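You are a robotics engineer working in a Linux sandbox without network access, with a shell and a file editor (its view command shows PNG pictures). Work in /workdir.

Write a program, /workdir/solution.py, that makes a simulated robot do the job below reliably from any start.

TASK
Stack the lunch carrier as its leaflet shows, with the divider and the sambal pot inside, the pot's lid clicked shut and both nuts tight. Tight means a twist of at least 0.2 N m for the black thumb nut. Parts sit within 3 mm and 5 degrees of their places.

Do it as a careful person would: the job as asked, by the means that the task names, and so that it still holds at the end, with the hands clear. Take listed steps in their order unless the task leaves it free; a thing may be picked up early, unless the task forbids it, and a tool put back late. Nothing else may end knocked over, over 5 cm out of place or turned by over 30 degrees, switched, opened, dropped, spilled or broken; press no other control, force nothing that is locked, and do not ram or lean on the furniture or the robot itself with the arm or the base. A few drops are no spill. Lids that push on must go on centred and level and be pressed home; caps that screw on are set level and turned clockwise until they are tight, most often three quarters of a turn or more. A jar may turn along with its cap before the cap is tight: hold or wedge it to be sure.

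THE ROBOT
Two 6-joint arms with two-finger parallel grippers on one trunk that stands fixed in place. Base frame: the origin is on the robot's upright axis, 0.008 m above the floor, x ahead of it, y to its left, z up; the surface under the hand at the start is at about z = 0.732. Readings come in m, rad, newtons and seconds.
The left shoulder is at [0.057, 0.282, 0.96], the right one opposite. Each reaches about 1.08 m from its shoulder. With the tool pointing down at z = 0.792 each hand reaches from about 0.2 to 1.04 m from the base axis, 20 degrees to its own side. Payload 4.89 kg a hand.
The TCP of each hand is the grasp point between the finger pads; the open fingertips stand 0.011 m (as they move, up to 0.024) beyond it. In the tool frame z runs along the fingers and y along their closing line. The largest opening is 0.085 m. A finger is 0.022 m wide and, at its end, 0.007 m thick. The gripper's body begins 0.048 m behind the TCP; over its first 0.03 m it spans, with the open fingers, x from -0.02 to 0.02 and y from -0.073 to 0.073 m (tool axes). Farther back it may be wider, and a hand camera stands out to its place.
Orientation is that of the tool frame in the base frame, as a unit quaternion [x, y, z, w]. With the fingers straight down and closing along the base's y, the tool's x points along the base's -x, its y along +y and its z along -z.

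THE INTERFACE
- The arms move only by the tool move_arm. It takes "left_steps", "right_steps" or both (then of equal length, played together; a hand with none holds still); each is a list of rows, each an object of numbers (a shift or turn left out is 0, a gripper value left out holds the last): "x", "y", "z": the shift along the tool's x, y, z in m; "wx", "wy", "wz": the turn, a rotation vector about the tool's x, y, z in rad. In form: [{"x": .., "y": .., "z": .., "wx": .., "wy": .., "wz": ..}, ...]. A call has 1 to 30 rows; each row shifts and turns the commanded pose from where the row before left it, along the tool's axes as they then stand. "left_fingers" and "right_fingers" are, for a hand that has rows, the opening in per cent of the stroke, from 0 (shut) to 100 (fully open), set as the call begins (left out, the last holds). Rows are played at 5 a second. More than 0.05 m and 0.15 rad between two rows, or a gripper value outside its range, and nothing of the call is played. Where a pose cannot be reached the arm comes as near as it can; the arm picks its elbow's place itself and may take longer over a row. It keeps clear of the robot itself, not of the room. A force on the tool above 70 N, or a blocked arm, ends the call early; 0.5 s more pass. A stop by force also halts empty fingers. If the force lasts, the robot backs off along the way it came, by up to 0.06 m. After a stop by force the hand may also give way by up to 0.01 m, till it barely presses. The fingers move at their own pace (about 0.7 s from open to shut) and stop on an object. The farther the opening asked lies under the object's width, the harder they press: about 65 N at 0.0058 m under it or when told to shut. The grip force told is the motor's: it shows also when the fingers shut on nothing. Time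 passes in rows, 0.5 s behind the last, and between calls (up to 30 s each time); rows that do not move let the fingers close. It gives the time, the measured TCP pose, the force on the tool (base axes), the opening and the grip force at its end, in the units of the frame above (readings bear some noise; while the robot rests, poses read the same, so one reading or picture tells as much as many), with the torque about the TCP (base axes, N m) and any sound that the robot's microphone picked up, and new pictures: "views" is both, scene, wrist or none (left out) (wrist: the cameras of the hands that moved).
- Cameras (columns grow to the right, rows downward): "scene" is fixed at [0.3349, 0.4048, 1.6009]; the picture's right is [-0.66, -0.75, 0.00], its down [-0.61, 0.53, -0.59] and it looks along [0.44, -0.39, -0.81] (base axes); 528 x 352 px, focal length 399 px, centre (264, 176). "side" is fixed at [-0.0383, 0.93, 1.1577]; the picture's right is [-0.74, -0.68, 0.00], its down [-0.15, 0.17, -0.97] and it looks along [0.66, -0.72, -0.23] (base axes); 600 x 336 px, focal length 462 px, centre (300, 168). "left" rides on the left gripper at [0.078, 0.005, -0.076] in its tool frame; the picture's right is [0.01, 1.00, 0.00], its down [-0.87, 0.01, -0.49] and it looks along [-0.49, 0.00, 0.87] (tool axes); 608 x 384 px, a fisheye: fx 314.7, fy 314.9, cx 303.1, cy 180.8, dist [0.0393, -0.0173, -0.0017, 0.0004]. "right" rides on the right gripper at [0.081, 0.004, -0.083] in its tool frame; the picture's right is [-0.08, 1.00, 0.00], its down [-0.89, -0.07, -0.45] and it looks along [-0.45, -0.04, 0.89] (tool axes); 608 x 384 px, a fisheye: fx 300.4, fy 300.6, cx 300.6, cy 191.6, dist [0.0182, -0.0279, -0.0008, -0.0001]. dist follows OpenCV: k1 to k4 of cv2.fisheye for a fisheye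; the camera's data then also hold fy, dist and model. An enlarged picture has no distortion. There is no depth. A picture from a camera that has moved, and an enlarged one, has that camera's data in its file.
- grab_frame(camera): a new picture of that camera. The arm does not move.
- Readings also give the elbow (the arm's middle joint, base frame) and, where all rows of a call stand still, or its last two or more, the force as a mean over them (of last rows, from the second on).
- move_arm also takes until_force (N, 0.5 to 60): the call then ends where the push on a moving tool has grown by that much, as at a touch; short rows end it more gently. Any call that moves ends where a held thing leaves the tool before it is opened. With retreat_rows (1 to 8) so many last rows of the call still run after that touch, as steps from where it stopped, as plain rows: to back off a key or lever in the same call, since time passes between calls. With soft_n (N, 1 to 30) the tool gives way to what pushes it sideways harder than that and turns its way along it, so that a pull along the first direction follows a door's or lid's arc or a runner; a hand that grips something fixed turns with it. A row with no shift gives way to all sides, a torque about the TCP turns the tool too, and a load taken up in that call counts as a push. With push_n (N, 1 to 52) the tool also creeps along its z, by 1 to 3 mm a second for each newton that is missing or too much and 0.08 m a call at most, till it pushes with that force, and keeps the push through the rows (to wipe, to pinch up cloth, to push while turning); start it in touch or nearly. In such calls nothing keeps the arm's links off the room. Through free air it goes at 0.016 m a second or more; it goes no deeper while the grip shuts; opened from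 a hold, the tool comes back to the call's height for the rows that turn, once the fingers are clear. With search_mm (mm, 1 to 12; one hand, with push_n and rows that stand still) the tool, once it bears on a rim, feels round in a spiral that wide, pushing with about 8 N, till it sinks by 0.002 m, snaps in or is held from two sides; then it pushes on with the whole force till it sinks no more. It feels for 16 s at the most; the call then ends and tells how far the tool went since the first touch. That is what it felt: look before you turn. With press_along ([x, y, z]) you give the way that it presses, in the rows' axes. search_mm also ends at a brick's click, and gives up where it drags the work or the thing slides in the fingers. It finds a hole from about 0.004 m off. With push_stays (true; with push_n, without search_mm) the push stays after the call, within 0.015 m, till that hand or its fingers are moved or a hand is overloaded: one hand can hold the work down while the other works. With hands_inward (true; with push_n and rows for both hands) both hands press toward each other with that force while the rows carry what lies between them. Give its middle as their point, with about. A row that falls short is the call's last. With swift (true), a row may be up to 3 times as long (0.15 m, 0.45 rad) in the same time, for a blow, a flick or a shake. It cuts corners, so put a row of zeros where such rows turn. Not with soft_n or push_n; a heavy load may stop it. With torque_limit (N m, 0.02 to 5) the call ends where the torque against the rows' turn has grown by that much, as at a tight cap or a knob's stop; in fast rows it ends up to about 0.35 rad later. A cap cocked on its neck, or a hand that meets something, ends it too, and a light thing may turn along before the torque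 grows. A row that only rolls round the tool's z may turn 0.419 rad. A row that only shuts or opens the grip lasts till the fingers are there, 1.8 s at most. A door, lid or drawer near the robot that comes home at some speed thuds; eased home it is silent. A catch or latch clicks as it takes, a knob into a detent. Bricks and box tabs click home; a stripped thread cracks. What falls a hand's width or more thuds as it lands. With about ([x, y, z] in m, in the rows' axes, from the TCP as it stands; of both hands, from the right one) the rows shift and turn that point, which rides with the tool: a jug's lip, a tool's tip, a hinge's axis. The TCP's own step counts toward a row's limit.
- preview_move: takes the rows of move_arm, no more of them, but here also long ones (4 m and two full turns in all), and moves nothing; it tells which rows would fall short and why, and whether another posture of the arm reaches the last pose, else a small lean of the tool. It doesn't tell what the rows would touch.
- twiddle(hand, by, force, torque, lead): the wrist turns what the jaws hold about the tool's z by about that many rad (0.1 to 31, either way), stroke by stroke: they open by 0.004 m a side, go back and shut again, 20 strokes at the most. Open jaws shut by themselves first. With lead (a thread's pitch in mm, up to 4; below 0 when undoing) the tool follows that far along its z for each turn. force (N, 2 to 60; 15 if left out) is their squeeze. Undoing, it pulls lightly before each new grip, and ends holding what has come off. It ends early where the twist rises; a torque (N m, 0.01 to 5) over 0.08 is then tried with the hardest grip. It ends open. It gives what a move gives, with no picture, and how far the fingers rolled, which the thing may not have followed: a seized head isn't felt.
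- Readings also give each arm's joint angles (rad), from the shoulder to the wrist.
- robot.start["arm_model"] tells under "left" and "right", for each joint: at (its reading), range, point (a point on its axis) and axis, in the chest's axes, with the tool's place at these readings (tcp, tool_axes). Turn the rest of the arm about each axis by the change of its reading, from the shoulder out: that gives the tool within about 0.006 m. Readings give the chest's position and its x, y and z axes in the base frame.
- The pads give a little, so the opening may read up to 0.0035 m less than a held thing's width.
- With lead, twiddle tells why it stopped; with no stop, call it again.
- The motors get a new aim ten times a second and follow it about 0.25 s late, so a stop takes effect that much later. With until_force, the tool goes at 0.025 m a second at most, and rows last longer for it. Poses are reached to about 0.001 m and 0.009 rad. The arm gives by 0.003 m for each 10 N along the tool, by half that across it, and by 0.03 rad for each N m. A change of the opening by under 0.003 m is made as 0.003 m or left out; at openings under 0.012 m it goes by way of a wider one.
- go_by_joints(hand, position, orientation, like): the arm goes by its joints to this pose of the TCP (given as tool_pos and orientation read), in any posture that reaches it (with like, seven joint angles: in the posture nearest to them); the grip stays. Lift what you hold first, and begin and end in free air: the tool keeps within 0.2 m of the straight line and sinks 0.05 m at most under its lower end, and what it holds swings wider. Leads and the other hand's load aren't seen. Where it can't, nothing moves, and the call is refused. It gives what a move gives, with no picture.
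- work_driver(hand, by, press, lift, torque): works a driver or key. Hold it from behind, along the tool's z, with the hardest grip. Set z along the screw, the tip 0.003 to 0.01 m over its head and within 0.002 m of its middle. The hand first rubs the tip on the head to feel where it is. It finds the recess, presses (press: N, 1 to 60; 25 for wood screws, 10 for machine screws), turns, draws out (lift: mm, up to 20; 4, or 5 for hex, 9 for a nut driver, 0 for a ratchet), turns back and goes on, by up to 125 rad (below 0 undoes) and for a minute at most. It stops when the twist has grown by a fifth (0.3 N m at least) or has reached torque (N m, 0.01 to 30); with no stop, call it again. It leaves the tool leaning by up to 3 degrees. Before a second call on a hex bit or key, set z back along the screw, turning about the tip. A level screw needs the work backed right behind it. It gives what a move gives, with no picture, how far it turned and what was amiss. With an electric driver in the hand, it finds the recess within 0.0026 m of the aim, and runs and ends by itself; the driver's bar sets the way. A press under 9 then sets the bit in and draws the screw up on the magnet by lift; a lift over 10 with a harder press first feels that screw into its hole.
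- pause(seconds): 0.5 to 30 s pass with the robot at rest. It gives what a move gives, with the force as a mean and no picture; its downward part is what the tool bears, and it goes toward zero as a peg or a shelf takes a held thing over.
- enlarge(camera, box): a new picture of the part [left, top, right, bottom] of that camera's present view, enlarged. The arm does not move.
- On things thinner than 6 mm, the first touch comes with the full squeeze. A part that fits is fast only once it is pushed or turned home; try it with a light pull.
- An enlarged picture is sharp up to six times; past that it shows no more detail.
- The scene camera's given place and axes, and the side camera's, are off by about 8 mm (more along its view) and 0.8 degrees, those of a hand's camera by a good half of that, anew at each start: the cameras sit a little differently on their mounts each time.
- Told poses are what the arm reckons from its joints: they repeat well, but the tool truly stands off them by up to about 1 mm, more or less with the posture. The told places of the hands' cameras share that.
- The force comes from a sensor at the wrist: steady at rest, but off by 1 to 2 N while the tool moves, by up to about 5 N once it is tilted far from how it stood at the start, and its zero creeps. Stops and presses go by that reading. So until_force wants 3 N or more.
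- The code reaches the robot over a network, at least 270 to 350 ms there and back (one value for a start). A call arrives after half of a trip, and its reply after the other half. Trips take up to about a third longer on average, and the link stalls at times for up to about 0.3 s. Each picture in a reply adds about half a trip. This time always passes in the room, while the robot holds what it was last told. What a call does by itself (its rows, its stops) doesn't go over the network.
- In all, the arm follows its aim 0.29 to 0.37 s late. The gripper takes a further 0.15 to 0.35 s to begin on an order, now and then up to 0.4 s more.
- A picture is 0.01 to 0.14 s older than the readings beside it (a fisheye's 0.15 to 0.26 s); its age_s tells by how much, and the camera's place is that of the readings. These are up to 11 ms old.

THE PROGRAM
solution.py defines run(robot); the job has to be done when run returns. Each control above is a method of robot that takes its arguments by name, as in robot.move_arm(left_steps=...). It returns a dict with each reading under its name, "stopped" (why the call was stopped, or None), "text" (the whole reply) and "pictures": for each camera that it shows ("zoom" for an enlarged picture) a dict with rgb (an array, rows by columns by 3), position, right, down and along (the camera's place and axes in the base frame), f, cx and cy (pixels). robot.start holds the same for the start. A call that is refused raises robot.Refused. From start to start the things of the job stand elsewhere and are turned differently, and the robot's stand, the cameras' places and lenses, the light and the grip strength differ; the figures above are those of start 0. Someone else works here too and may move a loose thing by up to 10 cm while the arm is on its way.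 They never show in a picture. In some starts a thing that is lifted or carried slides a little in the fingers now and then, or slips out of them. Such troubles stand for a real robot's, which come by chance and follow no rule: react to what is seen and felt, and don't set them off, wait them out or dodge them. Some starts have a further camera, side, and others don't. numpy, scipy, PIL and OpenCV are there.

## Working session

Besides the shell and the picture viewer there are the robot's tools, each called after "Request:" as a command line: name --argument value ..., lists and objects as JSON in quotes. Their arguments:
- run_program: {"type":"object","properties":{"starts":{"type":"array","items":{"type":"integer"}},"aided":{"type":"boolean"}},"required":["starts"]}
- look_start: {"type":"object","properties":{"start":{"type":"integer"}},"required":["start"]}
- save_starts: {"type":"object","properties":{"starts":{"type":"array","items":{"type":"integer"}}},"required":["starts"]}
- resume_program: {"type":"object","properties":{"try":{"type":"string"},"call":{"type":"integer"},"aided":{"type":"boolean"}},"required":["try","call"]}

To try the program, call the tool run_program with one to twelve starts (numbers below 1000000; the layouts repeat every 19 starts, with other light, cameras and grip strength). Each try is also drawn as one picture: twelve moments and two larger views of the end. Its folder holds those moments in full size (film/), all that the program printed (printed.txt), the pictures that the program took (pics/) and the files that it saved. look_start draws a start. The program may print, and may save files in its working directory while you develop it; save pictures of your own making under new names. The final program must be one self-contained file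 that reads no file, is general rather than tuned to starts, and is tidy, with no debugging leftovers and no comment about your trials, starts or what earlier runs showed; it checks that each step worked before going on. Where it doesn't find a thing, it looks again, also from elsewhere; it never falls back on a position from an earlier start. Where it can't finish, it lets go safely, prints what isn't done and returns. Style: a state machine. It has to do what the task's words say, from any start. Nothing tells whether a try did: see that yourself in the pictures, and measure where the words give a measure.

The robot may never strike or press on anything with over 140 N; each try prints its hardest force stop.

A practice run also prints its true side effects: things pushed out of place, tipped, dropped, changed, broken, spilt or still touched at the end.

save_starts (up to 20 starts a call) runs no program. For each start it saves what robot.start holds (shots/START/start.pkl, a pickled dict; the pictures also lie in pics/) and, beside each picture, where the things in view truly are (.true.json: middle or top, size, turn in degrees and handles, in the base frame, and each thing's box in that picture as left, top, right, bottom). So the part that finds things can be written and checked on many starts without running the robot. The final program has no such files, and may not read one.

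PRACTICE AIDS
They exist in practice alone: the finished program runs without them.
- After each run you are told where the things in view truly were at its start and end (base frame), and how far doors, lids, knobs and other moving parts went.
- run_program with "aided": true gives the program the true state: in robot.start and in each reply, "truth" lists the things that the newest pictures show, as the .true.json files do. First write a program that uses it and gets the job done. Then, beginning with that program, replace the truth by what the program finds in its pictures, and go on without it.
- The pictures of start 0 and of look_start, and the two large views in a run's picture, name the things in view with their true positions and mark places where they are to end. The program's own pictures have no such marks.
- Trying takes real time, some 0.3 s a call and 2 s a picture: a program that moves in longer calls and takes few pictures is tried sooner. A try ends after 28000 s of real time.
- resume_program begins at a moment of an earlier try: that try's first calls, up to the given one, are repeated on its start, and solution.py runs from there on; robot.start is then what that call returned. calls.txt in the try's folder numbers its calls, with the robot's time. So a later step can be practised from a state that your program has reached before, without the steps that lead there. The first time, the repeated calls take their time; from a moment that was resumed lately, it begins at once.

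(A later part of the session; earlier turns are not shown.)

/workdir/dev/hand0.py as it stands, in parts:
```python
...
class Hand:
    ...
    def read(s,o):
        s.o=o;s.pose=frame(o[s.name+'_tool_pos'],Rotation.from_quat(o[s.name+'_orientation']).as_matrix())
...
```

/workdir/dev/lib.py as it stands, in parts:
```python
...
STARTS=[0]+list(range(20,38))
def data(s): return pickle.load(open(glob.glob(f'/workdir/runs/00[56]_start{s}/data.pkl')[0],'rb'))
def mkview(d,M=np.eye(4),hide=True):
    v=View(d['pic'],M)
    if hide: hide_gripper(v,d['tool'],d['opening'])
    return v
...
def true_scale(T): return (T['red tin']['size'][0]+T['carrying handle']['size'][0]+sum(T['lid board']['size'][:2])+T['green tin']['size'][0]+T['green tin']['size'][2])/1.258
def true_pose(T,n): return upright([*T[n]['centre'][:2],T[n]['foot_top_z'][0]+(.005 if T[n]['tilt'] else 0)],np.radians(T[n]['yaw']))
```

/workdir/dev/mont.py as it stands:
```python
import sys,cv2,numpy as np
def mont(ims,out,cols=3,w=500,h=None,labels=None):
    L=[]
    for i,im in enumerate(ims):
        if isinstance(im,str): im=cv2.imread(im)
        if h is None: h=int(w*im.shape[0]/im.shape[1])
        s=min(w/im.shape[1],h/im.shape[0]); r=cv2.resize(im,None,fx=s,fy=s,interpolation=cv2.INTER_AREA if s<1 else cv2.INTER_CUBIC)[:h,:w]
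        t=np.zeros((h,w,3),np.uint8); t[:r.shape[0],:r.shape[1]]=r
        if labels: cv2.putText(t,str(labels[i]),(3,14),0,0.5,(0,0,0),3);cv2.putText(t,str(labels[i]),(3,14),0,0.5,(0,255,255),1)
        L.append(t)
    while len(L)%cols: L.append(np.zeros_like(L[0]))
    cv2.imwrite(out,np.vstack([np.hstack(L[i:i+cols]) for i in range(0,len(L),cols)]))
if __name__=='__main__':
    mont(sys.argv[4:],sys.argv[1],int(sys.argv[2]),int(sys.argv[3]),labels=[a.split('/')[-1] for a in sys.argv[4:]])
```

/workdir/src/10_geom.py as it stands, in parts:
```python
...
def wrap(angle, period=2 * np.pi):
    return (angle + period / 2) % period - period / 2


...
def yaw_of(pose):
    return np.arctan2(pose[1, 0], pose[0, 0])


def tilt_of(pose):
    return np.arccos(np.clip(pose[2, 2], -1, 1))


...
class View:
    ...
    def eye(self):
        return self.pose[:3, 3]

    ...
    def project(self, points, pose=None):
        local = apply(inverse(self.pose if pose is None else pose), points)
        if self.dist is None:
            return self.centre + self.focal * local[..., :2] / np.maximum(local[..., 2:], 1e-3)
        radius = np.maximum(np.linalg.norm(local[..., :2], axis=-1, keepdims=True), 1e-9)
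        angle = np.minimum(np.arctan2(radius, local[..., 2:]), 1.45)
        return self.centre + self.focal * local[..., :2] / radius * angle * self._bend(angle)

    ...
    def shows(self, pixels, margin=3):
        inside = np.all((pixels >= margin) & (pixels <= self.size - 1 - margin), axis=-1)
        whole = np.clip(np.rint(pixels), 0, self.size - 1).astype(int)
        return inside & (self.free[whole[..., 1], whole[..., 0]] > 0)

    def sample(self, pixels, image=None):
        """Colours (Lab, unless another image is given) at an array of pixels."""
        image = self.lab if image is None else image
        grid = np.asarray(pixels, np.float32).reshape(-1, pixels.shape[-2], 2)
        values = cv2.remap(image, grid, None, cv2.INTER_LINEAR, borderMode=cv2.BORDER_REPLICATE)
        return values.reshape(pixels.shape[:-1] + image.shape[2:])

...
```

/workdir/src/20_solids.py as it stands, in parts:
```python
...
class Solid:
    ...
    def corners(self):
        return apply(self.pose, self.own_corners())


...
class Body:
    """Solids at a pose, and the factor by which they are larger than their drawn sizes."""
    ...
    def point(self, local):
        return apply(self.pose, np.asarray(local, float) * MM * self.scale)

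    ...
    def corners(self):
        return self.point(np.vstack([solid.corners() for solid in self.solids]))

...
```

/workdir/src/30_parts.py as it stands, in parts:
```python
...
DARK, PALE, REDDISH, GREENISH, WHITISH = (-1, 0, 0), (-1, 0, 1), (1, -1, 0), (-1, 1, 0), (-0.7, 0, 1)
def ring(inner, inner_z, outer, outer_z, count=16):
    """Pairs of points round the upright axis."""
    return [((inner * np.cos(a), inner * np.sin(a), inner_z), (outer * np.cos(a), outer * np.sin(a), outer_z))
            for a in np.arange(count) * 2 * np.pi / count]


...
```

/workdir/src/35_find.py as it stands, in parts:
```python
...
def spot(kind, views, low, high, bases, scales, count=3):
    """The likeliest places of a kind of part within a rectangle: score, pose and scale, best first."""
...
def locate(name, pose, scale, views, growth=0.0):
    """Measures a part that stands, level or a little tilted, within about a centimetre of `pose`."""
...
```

```bash
cd /workdir && cat src/30_parts.py src/35_find.py dev/lib.py dev/hand0.py dev/t_spot.py
```

```text
# ---------------------------------------------------------------- the parts (mm, origin under the middle)

ROD_X, ROD_TOP, BASE_HEIGHT, TIN_HEIGHT, FOOT, FLOOR, PLATE = 75.05, 184.0, 55.0, 58.0, 5.0, 8.0, 3.0
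STOREY = TIN_HEIGHT - FOOT
POT_HEIGHT, CAP_HEIGHT, NUT_HEIGHT, DIVIDER_HEIGHT, GRIP_Z = 31.0, 12.0, 15.0, 42.8, 45.8


def bowl(height, foot):
    under = [(0, 0, 0)] + ([(58.5, 0, 0.3), (58.5, foot, 0)] if foot else [])
    return Turned(under + [(62, foot, 0.3), (62, height - 2.1, 0), (63.45, height - 2.1, 1), (63.45, height, 1),
                           (59.8, height, 1), (59.8, height - 2.1, 1), (60, height - 2.1, 0), (60, foot + 3, 0),
                           (0, foot + 3, 0)], flank=0.5, spacing=4)


def eyelets(top, bore, radius, neck, root):
    solids, low = [], top - 2.9
    for side in (-1, 1):
        joint = side * (ROD_X - np.sqrt(radius ** 2 - neck ** 2))
        lines = [((side * root, y, z), (joint, y, z), 1) for y in (-neck, neck) for z in (low, top)]
        solids += [Turned([(bore, low, 0.6), (radius, low, 0.6), (radius, top, 1), (bore, top, 1.5), (bore, low, 0)],
                          at=(side * ROD_X, 0, 0), spacing=1.5),
                   Block((side * root, -neck, low), (side * (ROD_X - bore - 1), neck, top + 0.3), lines=lines,
                         spacing=2)]
    return solids


RODS = [solid for side in (-1, 1) for solid in (
    Turned([(2.95, 27, 0), (2.95, 166.4, 0.3)], at=(side * ROD_X, 0, 0)),
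    Turned([(2.95, 166.4, 0), (2.95, ROD_TOP - 1.5, 1), (1.97, ROD_TOP, 1), (0, ROD_TOP, 0)],
           at=(side * ROD_X, 0, 0), spacing=1),
    Block((side * 62, -5.9, 22), (side * 81, 5.9, 27), 0.6))]
TIN_EYELETS = eyelets(43.9, 4.0, 9.5, 6.0, 62.0)
LID_EYELETS = eyelets(8.0, 3.75, 9.5, 6.2, 63.4)
POT_SEAT = Turned([(25.5, FLOOR + 0.3, 0.3), (25.5, 15, 0.5), (21.8, 15, 0.5), (21.8, FLOOR + 0.3, 0.3)])

SOLIDS = {
    "green tin": [bowl(BASE_HEIGHT, 0)] + RODS,
    "yellow tin": [bowl(TIN_HEIGHT, FOOT), POT_SEAT] + TIN_EYELETS,
    "red tin": [bowl(TIN_HEIGHT, FOOT)] + TIN_EYELETS,
    "divider": [Block((-1.55, -57.6, 0), (1.55, 57.6, DIVIDER_HEIGHT), spacing=2)],
    "pot": [Turned([(0, 0, 0), (19.5, 0, 0), (21, 1.5, 1), (21, 24, 1), (18.55, 24, 0.3), (18.55, 30, 1),
                    (17.6, POT_HEIGHT, 0.5), (15.9, POT_HEIGHT, 1), (15.9, 28.1, 1), (0, 28.1, 0)], spacing=2)],
    "orange lid": [Turned([(0, 0, 0), (22.45, 0, 1), (22.45, 10.45, 1), (20.95, CAP_HEIGHT, 1), (0, CAP_HEIGHT, 0)],
                          spacing=1.5)],
    "green lid": [Turned([(0, 0, 0), (58.5, 0, 0.1), (58.5, FOOT, 0), (63.4, FOOT, 1), (63.4, 6.9, 1), (62.6, 7.7, 0),
                          (0, 7.7, 0)], spacing=4),
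                  Turned([(10.5, 8, 1), (10.5, 24.55, 0.5), (9.1, 26, 1), (0, 26, 0)], spacing=1.5)] + LID_EYELETS,
    "handle": eyelets(PLATE, 3.7, 11.5, 10.9, 35.8) + [
        Block((-33, -10.7, 0), (-35.8, 10.7, 55)), Block((33, -10.7, 0), (35.8, 10.7, 55)),
        Turned([(8.7, -32.9, 1), (8.7, 32.9, 1)], at=(0, 0, GRIP_Z), rotvec=np.pi / 2 * Y)],
    "nut": [Turned([(0, 0, 0), (9, 0, 0.2), (9, 5, 0), (13.6, 5, 1), (13.6, 13.4, 1), (12.2, NUT_HEIGHT, 1),
                    (0, NUT_HEIGHT, 0)], spacing=1.5), Turned([(3.2, NUT_HEIGHT, 1.5)], spacing=0.5)],
}
# What shows how a round part is turned.
EARS = {"green tin": RODS, "yellow tin": TIN_EYELETS, "red tin": TIN_EYELETS, "green lid": LID_EYELETS}

# Colour measures as weights of log red, green and blue; their differences ignore exposure and colour cast.
DARK, PALE, REDDISH, GREENISH, WHITISH = (-1, 0, 0), (-1, 0, 1), (1, -1, 0), (-1, 1, 0), (-0.7, 0, 1)


def ring(inner, inner_z, outer, outer_z, count=16):
    """Pairs of points round the upright axis."""
    return [((inner * np.cos(a), inner * np.sin(a), inner_z), (outer * np.cos(a), outer * np.sin(a), outer_z))
            for a in np.arange(count) * 2 * np.pi / count]


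# A cue is a colour measure, a clear difference in it, and pairs of points of which the first has more of it.
RIM_CUES = [(DARK, 0.3, ring(61.6, 57, 56, 57, 32)), (DARK, 0.15, ring(61.6, 57, 67, 57, 32))]
CUES = {
    "tin": RIM_CUES,
    "nut": [(DARK, 0.6, ring(8, 14, 24, 8) + ring(10, 8, 19, 8)), (PALE, 0.25, ring(8, 14, 26, 8)),
            (REDDISH, 0.08, ring(25, 8, 8, 14))],
    "pot": [(PALE, 0.4, ring(18, 29, 9, 29) + ring(18, 29, 13, 29)), (WHITISH, 0.25, ring(18, 29, 32, 15)),
            (REDDISH, 0.2, ring(4, 29, 18, 29))],
    "orange lid": [(REDDISH, 0.15, ring(18, 11, 28, 6) + ring(19, 6, 25, 6)), (REDDISH, 0.15, ring(8, 11, 29, 6)),
                   ((1.5, -0.5, 0), 0.05, ring(14, 11, 27, 6))],
    "green lid": [(GREENISH, 0.3, ring(58, 7, 69, 7, 24) + ring(40, 7, 72, 7)), (DARK, 0.5, ring(5, 22, 70, 7)),
                  ((0, -1, 0), 0.5, ring(5, 22, 25, 7))],
    "divider": [(PALE, 0.8, [((0, y, 40), (x, y, 40)) for x in (-40, 40) for y in range(-50, 51, 25)]),
                (PALE, 0.8, [((0, side * 52, z), (0, side * 65, z)) for side in (-1, 1) for z in (6, 22, 40)]),
                ((0, -1, 1), 0.3, [((0, y, z), (0, np.sign(y) * 70, z)) for y in (-40, -15, 15, 40) for z in (22, 40)])],
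    "handle": [(PALE, 0.25, [((side * x, y * 7, 3), (side * x, y * 16, 3)) for x in (50, 60, 69, 78) for y in (-1, 1)]
                + [((side * 83, 0, 3), (side * 92, 0, 3))] * 2) for side in (-1, 1)]
              + [((0.5, -1, -0.5), 0.4, [((x, 0, 48), (x, y, 48)) for x in range(-26, 27, 13) for y in (-17, 17)])],
}


# ---------------------------------------------------------------- finding parts

def cue_scores(cues, views, low, high, base, scale, yaws, step=2 * MM):
    """How well the cues fit for a part that stands at height `base`, over a grid of places and for each yaw."""
    rim = 54
    shape = np.ceil((np.asarray(high) - low)[1::-1] / step).astype(int)
    levels = {}
    for z in {point[2] for _, _, pairs in cues for pair in pairs for point in pair}:
        level = Level(np.asarray(low) - rim * step, np.asarray(high) + (rim + 1) * step, base + z * MM * scale, step)
        levels[z] = [level.picture(view, np.log(cv2.GaussianBlur(view.rgb.astype(np.float32), (0, 0), 0.6) + 12))
                     for view in views]
    scores = np.zeros((len(cues), len(yaws), *shape), np.float32)
    for score, (colour, clear, pairs) in zip(scores, cues):
        layers = {z: np.array([np.where(valid, logs @ np.float32(colour) / clear, np.nan) for logs, valid in levels[z]])
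                  for z in {point[2] for pair in pairs for point in pair}}
        for index, yaw in enumerate(yaws):
            total, count = np.zeros((2, *shape), np.float32)
            for pair in pairs:
                cells = rim + np.rint(apply(turn(yaw * Z), pair) * MM * scale / step).astype(int)
                more, less = (layers[point[2]][:, j:j + shape[0], i:i + shape[1]]
                              for point, (i, j, _) in zip(pair, cells))
                difference = more - less
                count += np.sum(difference == difference, axis=0, dtype=np.float32)
                total += np.minimum(np.fmax(difference + 0.5, 0), 1.5).sum(axis=0)
            score[index] = (total - 0.5 * count) / (np.maximum(count, 0.8 * len(pairs)) + 0.05 * len(pairs) * len(views))
    return (scores.mean(axis=0) + scores.min(axis=0)) / 2


def spot(kind, views, low, high, bases, scales, count=3):
    """The likeliest places of a kind of part within a rectangle: score, pose and scale, best first."""
    yaws = np.radians(np.arange(0, 180, 5)) if kind in ("handle", "divider") else [0.0]
    trials = [(base, scale) for base in bases for scale in scales]
    maps, turns = [], []
    for base, scale in trials:
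        scores = cue_scores(CUES[kind], views, low, high, base, scale, yaws)
        scores = np.array([cv2.GaussianBlur(score, (0, 0), 0.7) for score in scores])
        maps.append(scores.max(axis=0))
        turns.append(scores.argmax(axis=0))
    maps, found = np.array(maps), []
    apart = 10 if kind == "nut" else 20
    for _ in range(count):
        trial, j, i = np.unravel_index(np.argmax(maps), maps.shape)
        place = (low[0] + 2 * MM * i, low[1] + 2 * MM * j, trials[trial][0])
        found.append((float(maps[trial, j, i]), upright(place, yaws[turns[trial][j, i]]), trials[trial][1]))
        maps[:, max(0, j - apart):j + apart, max(0, i - apart):i + apart] = -1
    return found


def wall_hue(tin, views):
    """The hue (degrees, in Lab) of the enamel on a tin's wall."""
    angles, heights = np.meshgrid(np.radians(np.arange(0, 360, 3)), np.arange(14, 48, 3))
    points = tin.point(np.column_stack([62.3 * np.cos(angles.ravel()), 62.3 * np.sin(angles.ravel()), heights.ravel()]))
    outward = unit((points - tin.position) * [1, 1, 0])
    total = np.zeros(2)
    for view in views:
        pixels = view.project(points)
        facing = np.sum(outward * unit(view.eye - points), axis=1)
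        tint = view.sample(pixels)[:, 1:]
        total += (np.maximum(facing - 0.1, 0) * view.shows(pixels) * np.linalg.norm(tint, axis=1)) @ tint
    return np.degrees(np.arctan2(total[1], total[0]))


def find_yaw(body, ears, views):
    """The turns about its own axis at which a round part's eyelets or rods show best."""
    yaws, scores = np.radians(np.arange(0, 180, 1.5)), []
    for yaw in yaws:
        equations = edge_equations(Body(ears, body.pose @ turn(yaw * Z), body.scale), views, 1.3 * MM)
        if equations is None:
            scores.append(0.0)
            continue
        _, _, strengths, weights, _ = equations
        scores.append(np.sum(strengths.max(axis=1) * weights) / (np.sum(weights) + 30))
    scores = np.array(scores)
    peaks = np.flatnonzero((scores >= np.roll(scores, 1)) & (scores >= np.roll(scores, -1)))
    return yaws[peaks[np.argsort(-scores[peaks])[:6]]]


def screened(views, bodies):
    """The same views, knowing that these bodies stand in the way."""
    copies = [copy(view) for view in views]
    for view, original in zip(copies, views):
        view._lab = original.lab
        view.screens = original.screens + list(bodies)
    return copies


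def best_of(bodies):
    return max(bodies, key=lambda body: body.match)


def locate(name, pose, scale, views, growth=0.0):
    """Measures a part that stands, level or a little tilted, within about a centimetre of `pose`."""
    solids = SOLIDS[name]
    core = [solid for solid in solids if solid not in EARS.get(name, [])]
    top = frame(Body(core, np.eye(4), scale).corners()[:, 2].max() * Z)
    rough = leeway(6, 8, 0.25 if name == "pot" else 0.08, 0.08, growth)
    starts = [shifted(pose, by * MM * unit(np.mean([view.eye for view in views], axis=0) - pose[:3, 3]))
              for by in (0, -8, 8)]
    starts += [pose @ top @ turn(0.9 * rough[3] * axis) @ inverse(top) for axis in (X, -X, Y, -Y)]
    body = best_of(fit(Body(core, start, scale), views, rough, 7 * MM, 0.3 * MM) for start in starts)
    if name in EARS:
        ears = screened(views, [body])
        yaw = yaw_of(inverse(body.pose) @ best_of(
            fit(Body(EARS[name], body.pose @ turn(yaw * Z), body.scale), ears, leeway(0.4, 0.4, 0.004, 0.03), 2 * MM)
            for yaw in find_yaw(body, EARS[name], ears)).pose)
        body = Body(solids, body.pose @ turn(yaw * Z), body.scale)
    body = polish(body, views, leeway(2, 2, 0.05, 0.03, growth))
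    level = upright((body.pose @ top)[:3, 3], yaw_of(body.pose)) @ inverse(top)
    level = polish(Body(solids, level, body.scale), views, leeway(2, 2, 0, 0.03, growth))
    return level if tilt_of(body.pose) < 0.03 or level.match > body.match - 0.04 else body


def polish(body, views, spread, hop=1.3 * MM):
    """Fits from several places close by, since parallel edges can be taken for each other."""
    hops = [np.zeros(3)] + [sign * hop * axis for axis in (X, Y, 1.5 * Z) for sign in (-1, 1)]
    return best_of(fit(Body(body.solids, body.pose @ frame(by), body.scale), views, spread, 1.5 * MM, 0.25 * MM)
                   for by in hops if np.all(np.abs(by) <= 2 * spread[:3]))

import sys,glob,pickle,json,time
sys.path.insert(0,'/workdir/dev')
from mont import mont
for _f in sorted(glob.glob('/workdir/src/*.py')): exec(compile(open(_f).read(),_f,'exec'))
np.set_printoptions(precision=2,suppress=True,linewidth=200)
def six(T): return np.r_[T[:3,3],rotvec_of(T)]*1e3
STARTS=[0]+list(range(20,38))
def data(s): return pickle.load(open(glob.glob(f'/workdir/runs/00[56]_start{s}/data.pkl')[0],'rb'))
def mkview(d,M=np.eye(4),hide=True):
    v=View(d['pic'],M)
    if hide: hide_gripper(v,d['tool'],d['opening'])
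    return v
def draw(view,bodies,crop=True,gamma=.7,size=608,pad=15,mask=False):
    im=(255*(view.rgb[...,::-1]/255)**gamma).astype(np.uint8)
    if mask: im[view.free==0,2]=160
    P=[b.outline(view)[1] for b in bodies]; lo=np.zeros(2);hi=view.size-1.
    if crop and sum(map(len,P)): A=np.vstack(P);lo=A.min(0)-pad;hi=A.max(0)+pad
    k=size/max(hi-lo)
    im=cv2.warpAffine(im,np.array([[k,0,-k*lo[0]],[0,k,-k*lo[1]]]),(size,size),flags=cv2.INTER_CUBIC)
    for px,c in zip(P,[(0,255,0),(255,0,255),(0,0,255),(255,255,0)]*5):
        for p in (px-lo)*k: cv2.circle(im,(int(p[0]*16),int(p[1]*16)),10,c,-1,cv2.LINE_AA,4)
    return im
def sharp(b,views,w=.2e-3):
    e=edge_equations(b,views,1e-3)
    if e is None: return 0
    return np.average(np.max(e[2]*np.exp(-.5*(e[1]/np.maximum(w,.5*e[4][:,None]))**2),1),weights=e[3])
def learn(dims,make,items,keys,steps=(.4,.25,.12),reach=1.2e-3,drift=.15e-3):
    """items: [body,views,spread,arg]; coordinate search of dims with refits"""
    def score(keep=False):
        t=0
        for it in items:
            b=fit(Body(make(*it[3:]),it[0].pose,it[0].scale),it[1],it[2],reach,drift); t+=b.match
            if keep: it[0]=b
        return t/len(items)
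    best=score(True)
    for st in steps:
        for k in keys:
            v=dims[k]; f={0:score()}
            for i in (-1,1): dims[k]=v+i*st; f[i]=score()
            while True:
                i=max(f,key=f.get)
                if (i-1 in f and i+1 in f) or abs(i)>5: break
                j=i+np.sign(i); dims[k]=v+j*st; f[j]=score()
            d=(f[i+1]-f[i-1])/(2*(2*f[i]-f[i-1]-f[i+1])+1e-9) if abs(i)<=5 else 0
            dims[k]=round(float(v+(i+d)*st),2); best=score(True)
        print(round(best,3),{k:dims[k] for k in keys},flush=True)
def true_scale(T): return (T['red tin']['size'][0]+T['carrying handle']['size'][0]+sum(T['lid board']['size'][:2])+T['green tin']['size'][0]+T['green tin']['size'][2])/1.258
def true_pose(T,n): return upright([*T[n]['centre'][:2],T[n]['foot_top_z'][0]+(.005 if T[n]['tilt'] else 0)],np.radians(T[n]['yaw']))
import pickle, json
class Hand:
    def __init__(s,robot,name):
        s.robot=robot;s.name=name;s.read(robot.start);s.aim=s.pose.copy()
        s.lens=View(robot.start['pictures'][name]); s.camera=inverse(s.pose)@s.lens.told
    def read(s,o):
        s.o=o;s.pose=frame(o[s.name+'_tool_pos'],Rotation.from_quat(o[s.name+'_orientation']).as_matrix())
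    def move(s,T,step=.045,still=2,fingers=None,**kw):
        rv=rotvec_of(inverse(s.aim)@T); d=T[:3,3]-s.aim[:3,3]
        n=max(1,int(np.ceil(np.linalg.norm(d)/step)),int(np.ceil(np.linalg.norm(rv)/.14)))
        rows=[];R=s.aim[:3,:3]
        for i in range(n):
            rows.append(dict(zip(('x','y','z','wx','wy','wz'),map(float,[*(R.T@d/n),*(rv/n)])))); R=R@turn(rv/n)[:3,:3]
        rows+=[{}]*still
        if fingers is not None: kw[s.name+'_fingers']=fingers
        s.aim=T.copy()
        for i in range(0,len(rows),30):
            o=s.robot.move_arm(**{s.name+'_steps':rows[i:i+30]},**kw); s.read(o)
            if o['stopped']: print('stopped',o['stopped']); s.aim=s.pose.copy(); break
        if gap(s.aim,s.pose)[0]>.005: print('short',round(gap(s.aim,s.pose)[0],3)); s.aim=s.pose.copy()
        return o
    def zoom(s,pts):
        px=s.lens.project(pts,s.pose@s.camera)
        lo=np.clip(px.min(0),0,s.lens.size-20);hi=np.clip(px.max(0),20,s.lens.size)
        return s.robot.enlarge(camera=s.name,box=[int(v) for v in (*lo,*hi)])['pictures']['zoom']
    def raw(s): return s.robot.grab_frame(camera=s.name)['pictures'][s.name]
    def viewing(s,P,yaw,lean,dist,ahead,side=0):
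        T=hand_pose((0,0,0),yaw,lean)
        return shifted(T,np.array(P)-apply(T,s.camera[:3,3]+dist*unit([-np.tan(ahead),np.tan(side),1])))
def ball(P,r,h=None):
    h=r if h is None else h
    return np.array(P)+np.array([[r*np.cos(a),r*np.sin(a),z] for a in np.arange(12)*np.pi/6 for z in (-h,h)])
def stretch(T,side):
    w=T[:3,3]-0.242*T[:3,2]-np.array([.06,.42*side,.96])
    r=np.hypot(w[0],w[1]); a=np.arctan2(w[1],w[0])+side*np.arcsin(.135/r)
    n=np.array([-np.sin(a),np.cos(a),0]); a5=unit(np.cross(T[:3,2],n))
    j=w-.1*a5; return np.linalg.norm(j-n*(j@n))
exec(open('/workdir/dev/lib.py').read())
cv2.setNumThreads(1)
MO=pickle.load(open('dev/sift_mounts.pkl','rb'))
K={'nut':['nut0','nut1'],'pot':['sambal pot'],'orange lid':['orange lid'],'green lid':['green lid'],'divider':['blue divider'],'handle':['carrying handle'],'tin':['green tin','yellow tin','red tin']}
for s in STARTS[int(sys.argv[1])::2]:
    T,D=data(s);z=T['green tin']['foot_top_z'][0];sc=true_scale(T);line=f'{s:2d}';t=time.time()
    for k,ns in K.items():
        h='left' if k=='tin' else 'right'
        V=[mkview(d,MO[s,h]) for d in D if d['tag']=='survey' and d['hand']==h]
        lo,hi=((.38,-.2),(1.0,.56)) if k=='tin' else ((.36,-.6),(1.1,.25))
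        F=spot(k,V,np.array(lo),np.array(hi),[z-.003*(k=='tin'),z+.01] if k not in('handle','divider') else [z+.008],[sc],len(ns)+1)
        line+=f' |{k[:3]}'
        for f in F:
            d=[np.linalg.norm(f[1][:2,3]-T[n]['centre'][:2]) for n in ns]
            line+=f' {f[0]*100:.0f}'+(f'/{min(d)*1e3:.0f}' if min(d)<.012 else 'x')
            if k=='tin' and min(d)<.012: line+=f'{ns[np.argmin(d)][0]}{wall_hue(Body(SOLIDS["red tin"],f[1],sc),V):.0f}'
    print(line,round(time.time()-t))
```

View /workdir/start0/pics/000_scene.png

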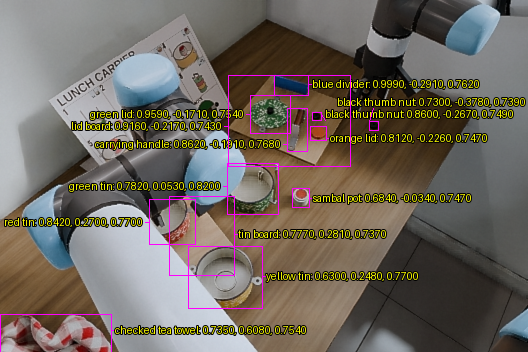

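```bash
cd /workdir && cat dev/mont.py && sed -n '/^def run/,$p' dev/collect.py && python -c "
import json
T=json.load(open('dev/truth.json'))
print(type(T), list(T)[:3])
t=T['0'] if isinstance(T,dict) else T[0]
for k,v in t.items(): print(k,v)
"
```

```text
import sys,cv2,numpy as np
def mont(ims,out,cols=3,w=500,h=None,labels=None):
    L=[]
    for i,im in enumerate(ims):
        if isinstance(im,str): im=cv2.imread(im)
        if h is None: h=int(w*im.shape[0]/im.shape[1])
        s=min(w/im.shape[1],h/im.shape[0]); r=cv2.resize(im,None,fx=s,fy=s,interpolation=cv2.INTER_AREA if s<1 else cv2.INTER_CUBIC)[:h,:w]
        t=np.zeros((h,w,3),np.uint8); t[:r.shape[0],:r.shape[1]]=r
        if labels: cv2.putText(t,str(labels[i]),(3,14),0,0.5,(0,0,0),3);cv2.putText(t,str(labels[i]),(3,14),0,0.5,(0,255,255),1)
        L.append(t)
    while len(L)%cols: L.append(np.zeros_like(L[0]))
    cv2.imwrite(out,np.vstack([np.hstack(L[i:i+cols]) for i in range(0,len(L),cols)]))
if __name__=='__main__':
    mont(sys.argv[4:],sys.argv[1],int(sys.argv[2]),int(sys.argv[3]),labels=[a.split('/')[-1] for a in sys.argv[4:]])
def run(robot):
    T=layout(robot); L=Hand(robot,'left');R=Hand(robot,'right'); D=[]
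    def rec(tag,h,p): D.append(dict(tag=tag,hand=h.name,tool=h.pose.copy(),pic=p,opening=h.o[h.name+'_opening']))
    g=np.array(T['green tin']['centre']); z0=T['green tin']['foot_top_z'][0]
    R.move(hand_pose((.5,-.35,1.05)))
    for h,sg in ((L,1),(R,-1)):
        for p in ((.56,.3*sg,1.05),(.78,.28*sg,1.05),(.7,.05*sg,1.05)):
            h.move(hand_pose(p)); rec('survey',h,h.raw())
            if p[0]<.6:
                rec('finger',h,h.zoom(apply(h.pose,[[0,-.058,-.01],[0,.058,-.01]])))
        c=np.array([g[0],g[1],z0+.05])
        for yaw in (-1.6,-.55,.55,1.6):
            h.move(hand_pose((g[0]-.02,g[1],z0+.26),yaw)); rec('spin',h,robot.enlarge(camera=h.name,box=[150,20,458,300])['pictures']['zoom'])
        for yaw,lean,dist,ah in ((.6,.4,.3,.4),(-.3,.5,.42,.4),(0,-.2,.32,.3)):
            h.move(h.viewing(c,yaw,lean,dist,ah)); rec('cal',h,h.zoom(np.vstack([ball(c,.15,0),ball(c+.14*Z,.08,0)])))
        for dy in (-.05,.05):
            h.move(hand_pose((g[0]-.03,g[1]+dy,z0+.24))); rec('green tin',h,h.zoom(np.vstack([ball(c,.085,0),ball(c+.135*Z,.08,0)])))
        if sg==1:
            h.move(hand_pose((g[0]+.08,g[1]+.03,1.03),0,.55)); rec('leaf',h,robot.enlarge(camera='left',box=[130,30,480,300])['pictures']['zoom'])
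        h.move(hand_pose((g[0]-.05,g[1],1.02)),still=0)
        for n in (('yellow tin','red tin') if sg==1 else ('sambal pot','nut0','nut1','orange lid','carrying handle','green lid','blue divider')):
            P=np.array(T[n]['centre']); r=max(T[n]['size'][:2])/2+.025
            for k,side in enumerate((-.27,.27)):
                V=h.viewing(P,0,0,.22,.35,side)
                while stretch(V,sg)>.79: V=shifted(V,(-.01,0,0))
                if min(np.linalg.norm(V[:2,3]-g[:2]),np.linalg.norm(V[:2,3]-(.08,0)-g[:2]))<.19: V=at_height(V,z0+.235)
                while stretch(V,sg)>.79: V=shifted(V,(-.01,0,0))
                top=max(V[2,3],h.aim[2,3])
                h.move(at_height(h.aim,top),still=0) if top>h.aim[2,3]+.015 else None
                h.move(at_height(V,top),still=0) if top>V[2,3]+.015 else None
                h.move(V); rec(n,h,h.zoom(ball(P,r,T[n]['size'][2]/2)))
        h.move(shifted(at_height(h.aim,1.05),(-.06,0,0)),still=0); h.move(hand_pose((.52,.36*sg,1.05)),still=0,fingers=30)
        h.move(h.aim); rec('finger2',h,h.zoom(apply(h.pose,[[0,-.04,-.01],[0,.04,-.01]])))
    pickle.dump((T,D),open('data.pkl','wb'))
<class 'dict'> ['0', '1', '2']
green tin {'centre': [0.782, 0.053, 0.82], 'size': [0.156, 0.122, 0.177], 'yaw': -163.0, 'tilt': 0, 'foot_top_z': [0.732, 0.909]}
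blue divider {'centre': [0.999, -0.291, 0.762], 'size': [0.003, 0.112, 0.041], 'yaw': 117.0, 'tilt': 0, 'foot_top_z': [0.742, 0.783]}
yellow tin {'centre': [0.63, 0.248, 0.77], 'size': [0.163, 0.122, 0.056], 'yaw': -141.0, 'tilt': 0, 'foot_top_z': [0.742, 0.798]}
sambal pot {'centre': [0.684, -0.034, 0.747], 'size': [0.04, 0.04, 0.03], 'yaw': -163.0, 'tilt': 0, 'foot_top_z': [0.732, 0.762]}
red tin {'centre': [0.842, 0.27, 0.77], 'size': [0.163, 0.122, 0.056], 'yaw': -117.0, 'tilt': 0, 'foot_top_z': [0.742, 0.798]}
green lid {'centre': [0.959, -0.171, 0.754], 'size': [0.163, 0.122, 0.025], 'yaw': -59.0, 'tilt': 0, 'foot_top_z': [0.742, 0.767]}
carrying handle {'centre': [0.862, -0.191, 0.768], 'size': [0.167, 0.022, 0.054], 'yaw': 123.0, 'tilt': 0, 'foot_top_z': [0.742, 0.795]}
orange lid {'centre': [0.812, -0.226, 0.747], 'size': [0.043, 0.043, 0.012], 'yaw': 141.0, 'tilt': 0, 'foot_top_z': [0.742, 0.753]}
nut0 {'centre': [0.86, -0.267, 0.749], 'size': [0.027, 0.027, 0.014], 'yaw': -28.0, 'tilt': 0, 'foot_top_z': [0.742, 0.756]}
nut1 {'centre': [0.73, -0.378, 0.739], 'size': [0.027, 0.027, 0.014], 'yaw': 11.0, 'tilt': 0, 'foot_top_z': [0.732, 0.746]}
tin board {'centre': [0.777, 0.281, 0.737], 'size': [0.212, 0.3, 0.01], 'yaw': -93.0, 'tilt': 0, 'foot_top_z': [0.732, 0.742]}
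lid board {'centre': [0.916, -0.217, 0.743], 'size': [0.27, 0.279, 0.023], 'yaw': -69.0, 'tilt': 0, 'foot_top_z': [0.732, 0.755]}
```

```bash
cd /workdir && mkdir -p /tmp/v && cat > /tmp/a.py <<'E'
exec(open('/workdir/dev/lib.py').read())
ims=[]
for s in (0,25):
    T,D=data(s)
    ims+=[d['pic']['rgb'][...,::-1].copy() for d in D if d['tag']=='leaf']
mont(ims,'/tmp/v/a.png',2,608)
ims=[]
for s in (31,33):
    T,D=data(s); print(s,T['orange lid'])
    ims+=[d['pic']['rgb'][...,::-1].copy() for d in D if d['tag']=='survey' and d['hand']=='right']
mont(ims,'/tmp/v/b.png',3,608)
E
python /tmp/a.py
```

```text
31 {'centre': [0.626, -0.141, 0.76], 'size': [0.048, 0.048, 0.013], 'yaw': 107.0, 'tilt': 0, 'foot_top_z': [0.753, 0.766]}
33 {'centre': [0.577, -0.179, 0.75], 'size': [0.044, 0.044, 0.012], 'yaw': 29.0, 'tilt': 0, 'foot_top_z': [0.744, 0.756]}
```

View /tmp/v/a.png

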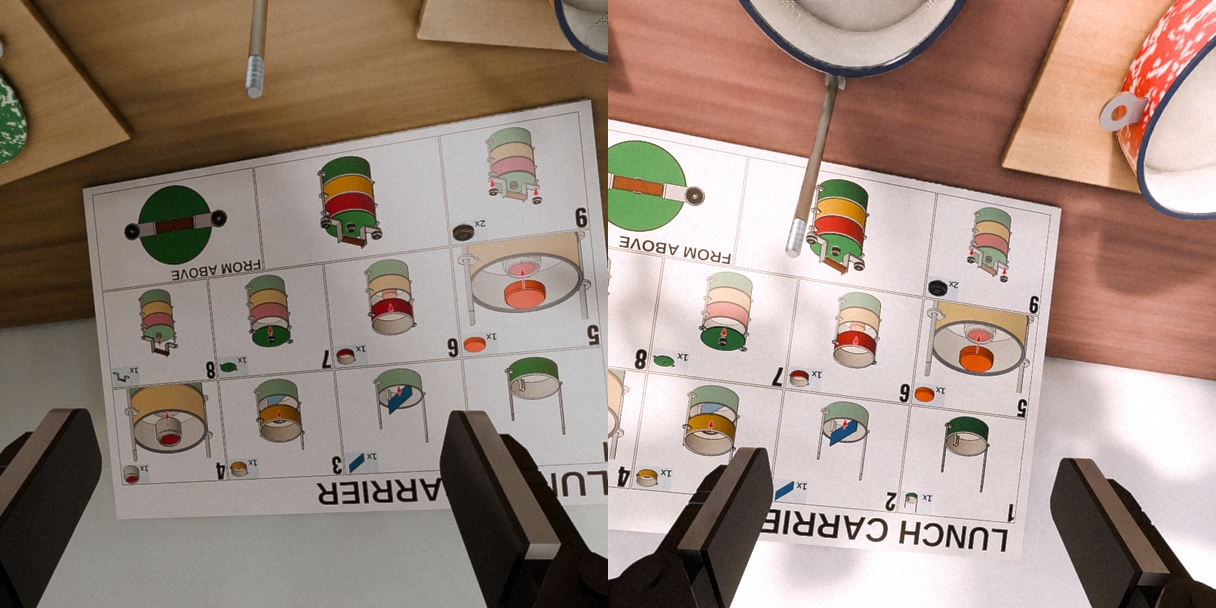

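View /tmp/v/b.png

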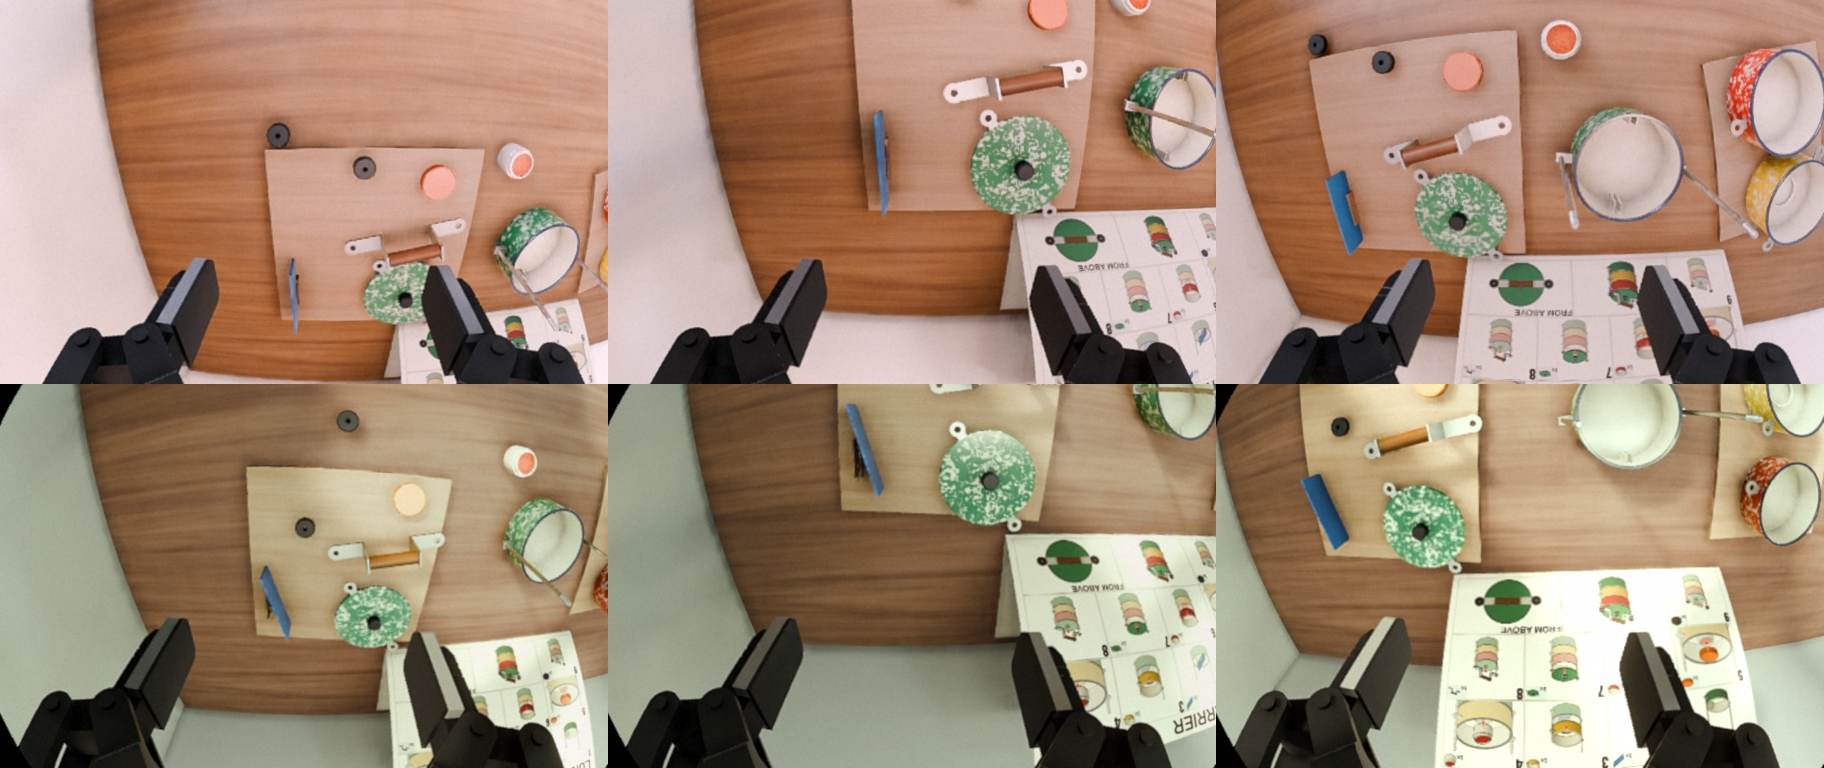

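```bash
cd /workdir && cat > /tmp/a.py <<'E'
exec(open('/workdir/dev/lib.py').read())
MO=pickle.load(open('dev/sift_mounts.pkl','rb'))
for s in STARTS:
    T,D=data(s);sc=true_scale(T)
    b=Body(SOLIDS['orange lid'],true_pose(T,'orange lid'),sc)
    line=f'{s} '
    for d in D:
        if d['tag'] in('survey',) and d['hand']=='right':
            v=mkview(d,MO[s,'right']); L=np.log(v.rgb.astype(np.float32)+12)
            P=np.array(ring(16,11,28,6)); a,o=v.project(b.point(P[:,0])),v.project(b.point(P[:,1]))
            if v.shows(o).mean()>.9: line+=f"{np.median(v.sample(a,v.rgb),0).astype(int)}{np.median(v.sample(a,L)-v.sample(o,L),0)} "
    print(line)
E
python /tmp/a.py
```

```text
0 [206  92  43][ 0.29 -0.1  -0.47] [228 131 122][0.34 0.11 0.22] [219 101  52][ 0.32 -0.06 -0.39] 
20 [205 109  38][ 0.22 -0.19 -0.61] [194  90   2][ 0.32 -0.13 -1.65] 
21 [255 203 175][0.25 0.14 0.23] [249 180 149][0.32 0.11 0.18] [233 179 153][0.26 0.11 0.16] 
22 [230 160 119][0.38 0.25 0.27] 
23 [228 169 132][0.19 0.06 0.03] [227 168 131][0.21 0.07 0.02] [241 174 131][ 0.2   0.02 -0.06] 
24 [181 119 103][0.26 0.03 0.04] [213 135 114][ 0.3   0.01 -0.03] [224 127  82][ 0.3  -0.03 -0.2 ] 
25 [255 158 139][0.17 0.06 0.21] [248 144 121][0.29 0.1  0.06] 
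26 [208 113  47][ 0.2  -0.14 -0.44] [234 130  62][ 0.25 -0.06 -0.21] [196 100  17][ 0.26 -0.13 -0.96] 
27 [205 155 117][ 0.06 -0.1  -0.16] [204 126  61][ 0.14 -0.15 -0.49] 
28 [226 147 137][0.24 0.05 0.33] 
29 [201 107  63][ 0.32 -0.02 -0.31] [205 134 122][0.34 0.14 0.21] [206 111  70][ 0.34 -0.02 -0.22] 
30 [247 140  55][ 0.26 -0.02 -0.51] [252 162 107][ 0.27  0.1  -0.04] [236 133  58][ 0.28  0.01 -0.45] 
31 [245 178 164][0.17 0.09 0.11] [228 158 142][0.2  0.07 0.07] 
32 [217 136  57][ 0.28  0.02 -0.43] [220 142  70][ 0.35  0.18 -0.07] [237 142  43][ 0.33  0.07 -0.47] 
33 [243 224 185][0.14 0.13 0.12] 
34 [201 141  93][ 0.14 -0.02 -0.04] [184 105  27][ 0.17 -0.12 -0.67] 
35 [205 142 126][ 0.07 -0.1  -0.11] [194 127 108][ 0.1  -0.1  -0.13] 
36 [205 174 149][0.19 0.07 0.14] 
37 [213 129 102][ 0.12 -0.15 -0.13] [193 115  89][ 0.15 -0.1  -0.  ] [215 125  92][ 0.13 -0.16 -0.18] 
```

```bash
cd /workdir && export OMP_NUM_THREADS=1 OPENBLAS_NUM_THREADS=1 && python - <<'E'
p='src/30_parts.py';s=open(p).read()
a=s.index('    "orange lid": [(REDDISH');b=s.index('    "green lid": [(GREENISH')
s=s[:a]+'''    "orange lid": [((1, 0, 0), 0.08, ring(18, 11, 28, 6) + ring(19, 6, 25, 6)), ((2, -1, 0), 0.15, ring(8, 11, 29, 6)),
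                   ((1, -0.75, 0), 0.06, ring(18, 11, 27, 6) + ring(13, 11, 34, 6))],
'''+s[b:]
open(p,'w').write(s)
E
cat > dev/t_loc.py <<'E'
exec(open('/workdir/dev/lib.py').read())
cv2.setNumThreads(1)
MO=pickle.load(open('dev/sift_mounts.pkl','rb'))
K={'nut':['nut0','nut1'],'pot':['sambal pot'],'orange lid':['orange lid'],'green lid':['green lid'],'divider':['blue divider'],'handle':['carrying handle'],'tin':['green tin','yellow tin','red tin']}
R={}
for s in STARTS[int(sys.argv[1])::2]:
    T,D=data(s);z=T['green tin']['foot_top_z'][0];sc=true_scale(T)
    for k,ns in K.items():
        h='left' if k=='tin' else 'right'
        V=[mkview(d,MO[s,h]) for d in D if d['tag']=='survey' and d['hand']==h]
        lo,hi=((.38,-.2),(1.0,.56)) if k=='tin' else ((.36,-.6),(1.1,.25))
        F=spot(k,V,np.array(lo),np.array(hi),[z-.003*(k=='tin'),z+.01] if k not in('handle','divider') else [z+.008],[sc],len(ns)+2)
        if k=='orange lid': print(s,[(round(f[0]*100),round(1e3*np.linalg.norm(f[1][:2,3]-T[k]['centre'][:2]))) for f in F])
        for n in ns:
            f=min(F,key=lambda f:np.linalg.norm(f[1][:2,3]-T[n]['centre'][:2])); R[s,n]=f
pickle.dump(R,open(f'/tmp/spots{sys.argv[1]}.pkl','wb'))
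E
python dev/t_loc.py 0 & python dev/t_loc.py 1; wait
```

```text
20 [(89, 1), (56, 329), (53, 184)]
22 [(91, 1), (56, 167), (53, 223)]
24 [(93, 1), (59, 194), (50, 144)]
26 [(92, 1), (60, 305), (58, 176)]
28 [(87, 1), (61, 225), (47, 394)]
30 [(93, 2), (62, 237), (62, 192)]
32 [(93, 1), (72, 182), (66, 242)]
34 [(90, 1), (55, 190), (54, 159)]
36 [(89, 1), (75, 209), (54, 202)]
0 [(94, 0), (65, 145), (60, 234)]
21 [(93, 1), (58, 263), (57, 484)]
23 [(92, 1), (55, 205), (50, 405)]
25 [(86, 1), (62, 219), (51, 172)]
27 [(85, 3), (70, 306), (62, 211)]
29 [(94, 2), (62, 192), (57, 160)]
31 [(90, 1), (61, 230), (54, 363)]
33 [(72, 184), (66, 1), (57, 220)]
35 [(77, 1), (66, 196), (59, 134)]
37 [(86, 1), (63, 245), (57, 348)]
```

```bash
cd /workdir && export OMP_NUM_THREADS=1 OPENBLAS_NUM_THREADS=1 && cat > dev/t_loc2.py <<'E'
exec(open('/workdir/dev/lib.py').read())
cv2.setNumThreads(1)
MO=pickle.load(open('dev/sift_mounts.pkl','rb'))
N={'green tin':'green tin','yellow tin':'yellow tin','red tin':'red tin','sambal pot':'pot','orange lid':'orange lid','green lid':'green lid','blue divider':'divider','carrying handle':'handle','nut0':'nut','nut1':'nut'}
R=pickle.load(open(f'/tmp/spots{sys.argv[1]}.pkl','rb'));O={}
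for s in STARTS[int(sys.argv[1])::2]:
    T,D=data(s);sc=true_scale(T)
    for n,k in N.items():
        h='left' if 'tin' in k else 'right'
        V=[mkview(d,MO[s,h]) for d in D if d['tag']==n and d['hand']==h];t=time.time()
        b=locate(k,R[s,n][1],sc,V,.02 if n=='green tin' else 0)
        if n=='green tin': sc=b.scale
        c=b.point([0,0,Body(b.solids,np.eye(4)).corners()[:,2].max()*500])
        e=(c-T[n]['centre'])*1e3
        O[s,n]=(b.pose,b.scale,b.match,e,np.degrees(wrap(yaw_of(b.pose)-np.radians(T[n]['yaw']),np.pi)) if k in EARS or k in('divider','handle') else 0,np.degrees(tilt_of(b.pose))-T[n]['tilt'],b.scale/true_scale(T),time.time()-t)
pickle.dump(O,open(f'/tmp/loc{sys.argv[1]}.pkl','wb'))
E
cat > dev/t_loc3.py <<'E'
import pickle,numpy as np
np.set_printoptions(precision=2,suppress=True,linewidth=200)
O={**pickle.load(open('/tmp/loc0.pkl','rb')),**pickle.load(open('/tmp/loc1.pkl','rb'))}
for n in dict.fromkeys(k[1] for k in O):
    A=np.array([[k[0],v[2],*v[3],v[4],v[5],v[6]*100,v[7]] for k,v in O.items() if k[1]==n])
    print(n,'med',np.median(A[:,1:],0),'sd',A[:,1:].std(0),'minmatch',A[:,1].min().round(2))
    for a in A:
        if np.abs(a[2:5]).max()>2.2 or abs(a[5])>1.5 or abs(a[6])>2: print('    ',a)
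E
python dev/t_loc2.py 0 & python dev/t_loc2.py 1; wait; python dev/t_loc3.py
```

```text
green tin med [ 0.77 -0.14  0.12 -0.3  -0.01  0.   99.85  1.47] sd [0.04 0.59 0.62 0.73 0.28 0.   0.18 0.06] minmatch 0.7
yellow tin med [ 0.77 -0.12  0.17 -1.13 -0.01  0.   99.85  1.26] sd [0.04 0.6  0.46 0.66 0.27 0.07 0.18 0.04] minmatch 0.67
red tin med [ 0.79  0.05  0.33 -1.1   0.12  0.   99.85  1.04] sd [0.04 0.56 0.49 0.65 0.28 0.   0.18 0.02] minmatch 0.69
sambal pot med [ 0.74  0.01  0.37  0.19  0.    0.   99.85  0.5 ] sd [0.05 0.43 0.67 0.93 0.   0.29 0.18 0.02] minmatch 0.68
orange lid med [ 0.92 -0.12  0.23  0.08  0.    0.   99.85  0.36] sd [0.05 0.49 0.7  0.97 0.   0.   0.18 0.01] minmatch 0.82
     [28.    0.89 -0.35  0.35  2.44  0.    0.   99.54  0.34]
green lid med [ 0.77 -0.16  0.3   1.13  0.22  0.   99.85  1.  ] sd [0.04 0.51 0.75 0.95 0.33 0.   0.18 0.01] minmatch 0.69
     [27.    0.81 -1.2  -1.07  2.73 -0.44  0.   99.82  0.99]
     [20.    0.69  0.46 -0.36  3.43  0.49  0.   99.96  0.99]
     [28.    0.77 -0.46 -0.25  3.19  0.36  0.   99.54  0.98]
blue divider med [ 0.86 -0.59  0.46  0.88  0.15  0.   99.85  0.26] sd [0.05 0.54 0.73 0.95 0.31 0.   0.18 0.01] minmatch 0.76
     [20.    0.76  0.45 -0.62  2.64  0.03  0.   99.96  0.27]
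     [28.    0.89 -0.49  0.9   2.87 -0.51  0.   99.54  0.25]
carrying handle med [ 0.81 -0.42  0.24  0.18 -0.12  0.   99.85  0.53] sd [0.03 0.48 0.77 0.83 0.15 0.04 0.18 0.01] minmatch 0.72
nut0 med [ 0.85 -0.27  0.49  0.88  0.    0.   99.85  0.36] sd [0.04 0.54 0.65 0.97 0.   0.   0.18 0.01] minmatch 0.7
     [20.    0.8   0.13 -0.03  2.65  0.    0.   99.96  0.35]
     [28.    0.83  0.18  0.81  3.    0.    0.   99.54  0.35]
nut1 med [ 0.84 -0.37  0.16  0.91  0.    0.   99.85  0.36] sd [0.03 0.56 0.67 0.91 0.   0.   0.18 0.01] minmatch 0.76
     [20.    0.84  1.13 -0.72  2.66  0.    0.   99.96  0.35]
     [28.    0.84  0.16 -0.04  3.09  0.    0.   99.54  0.36]
```

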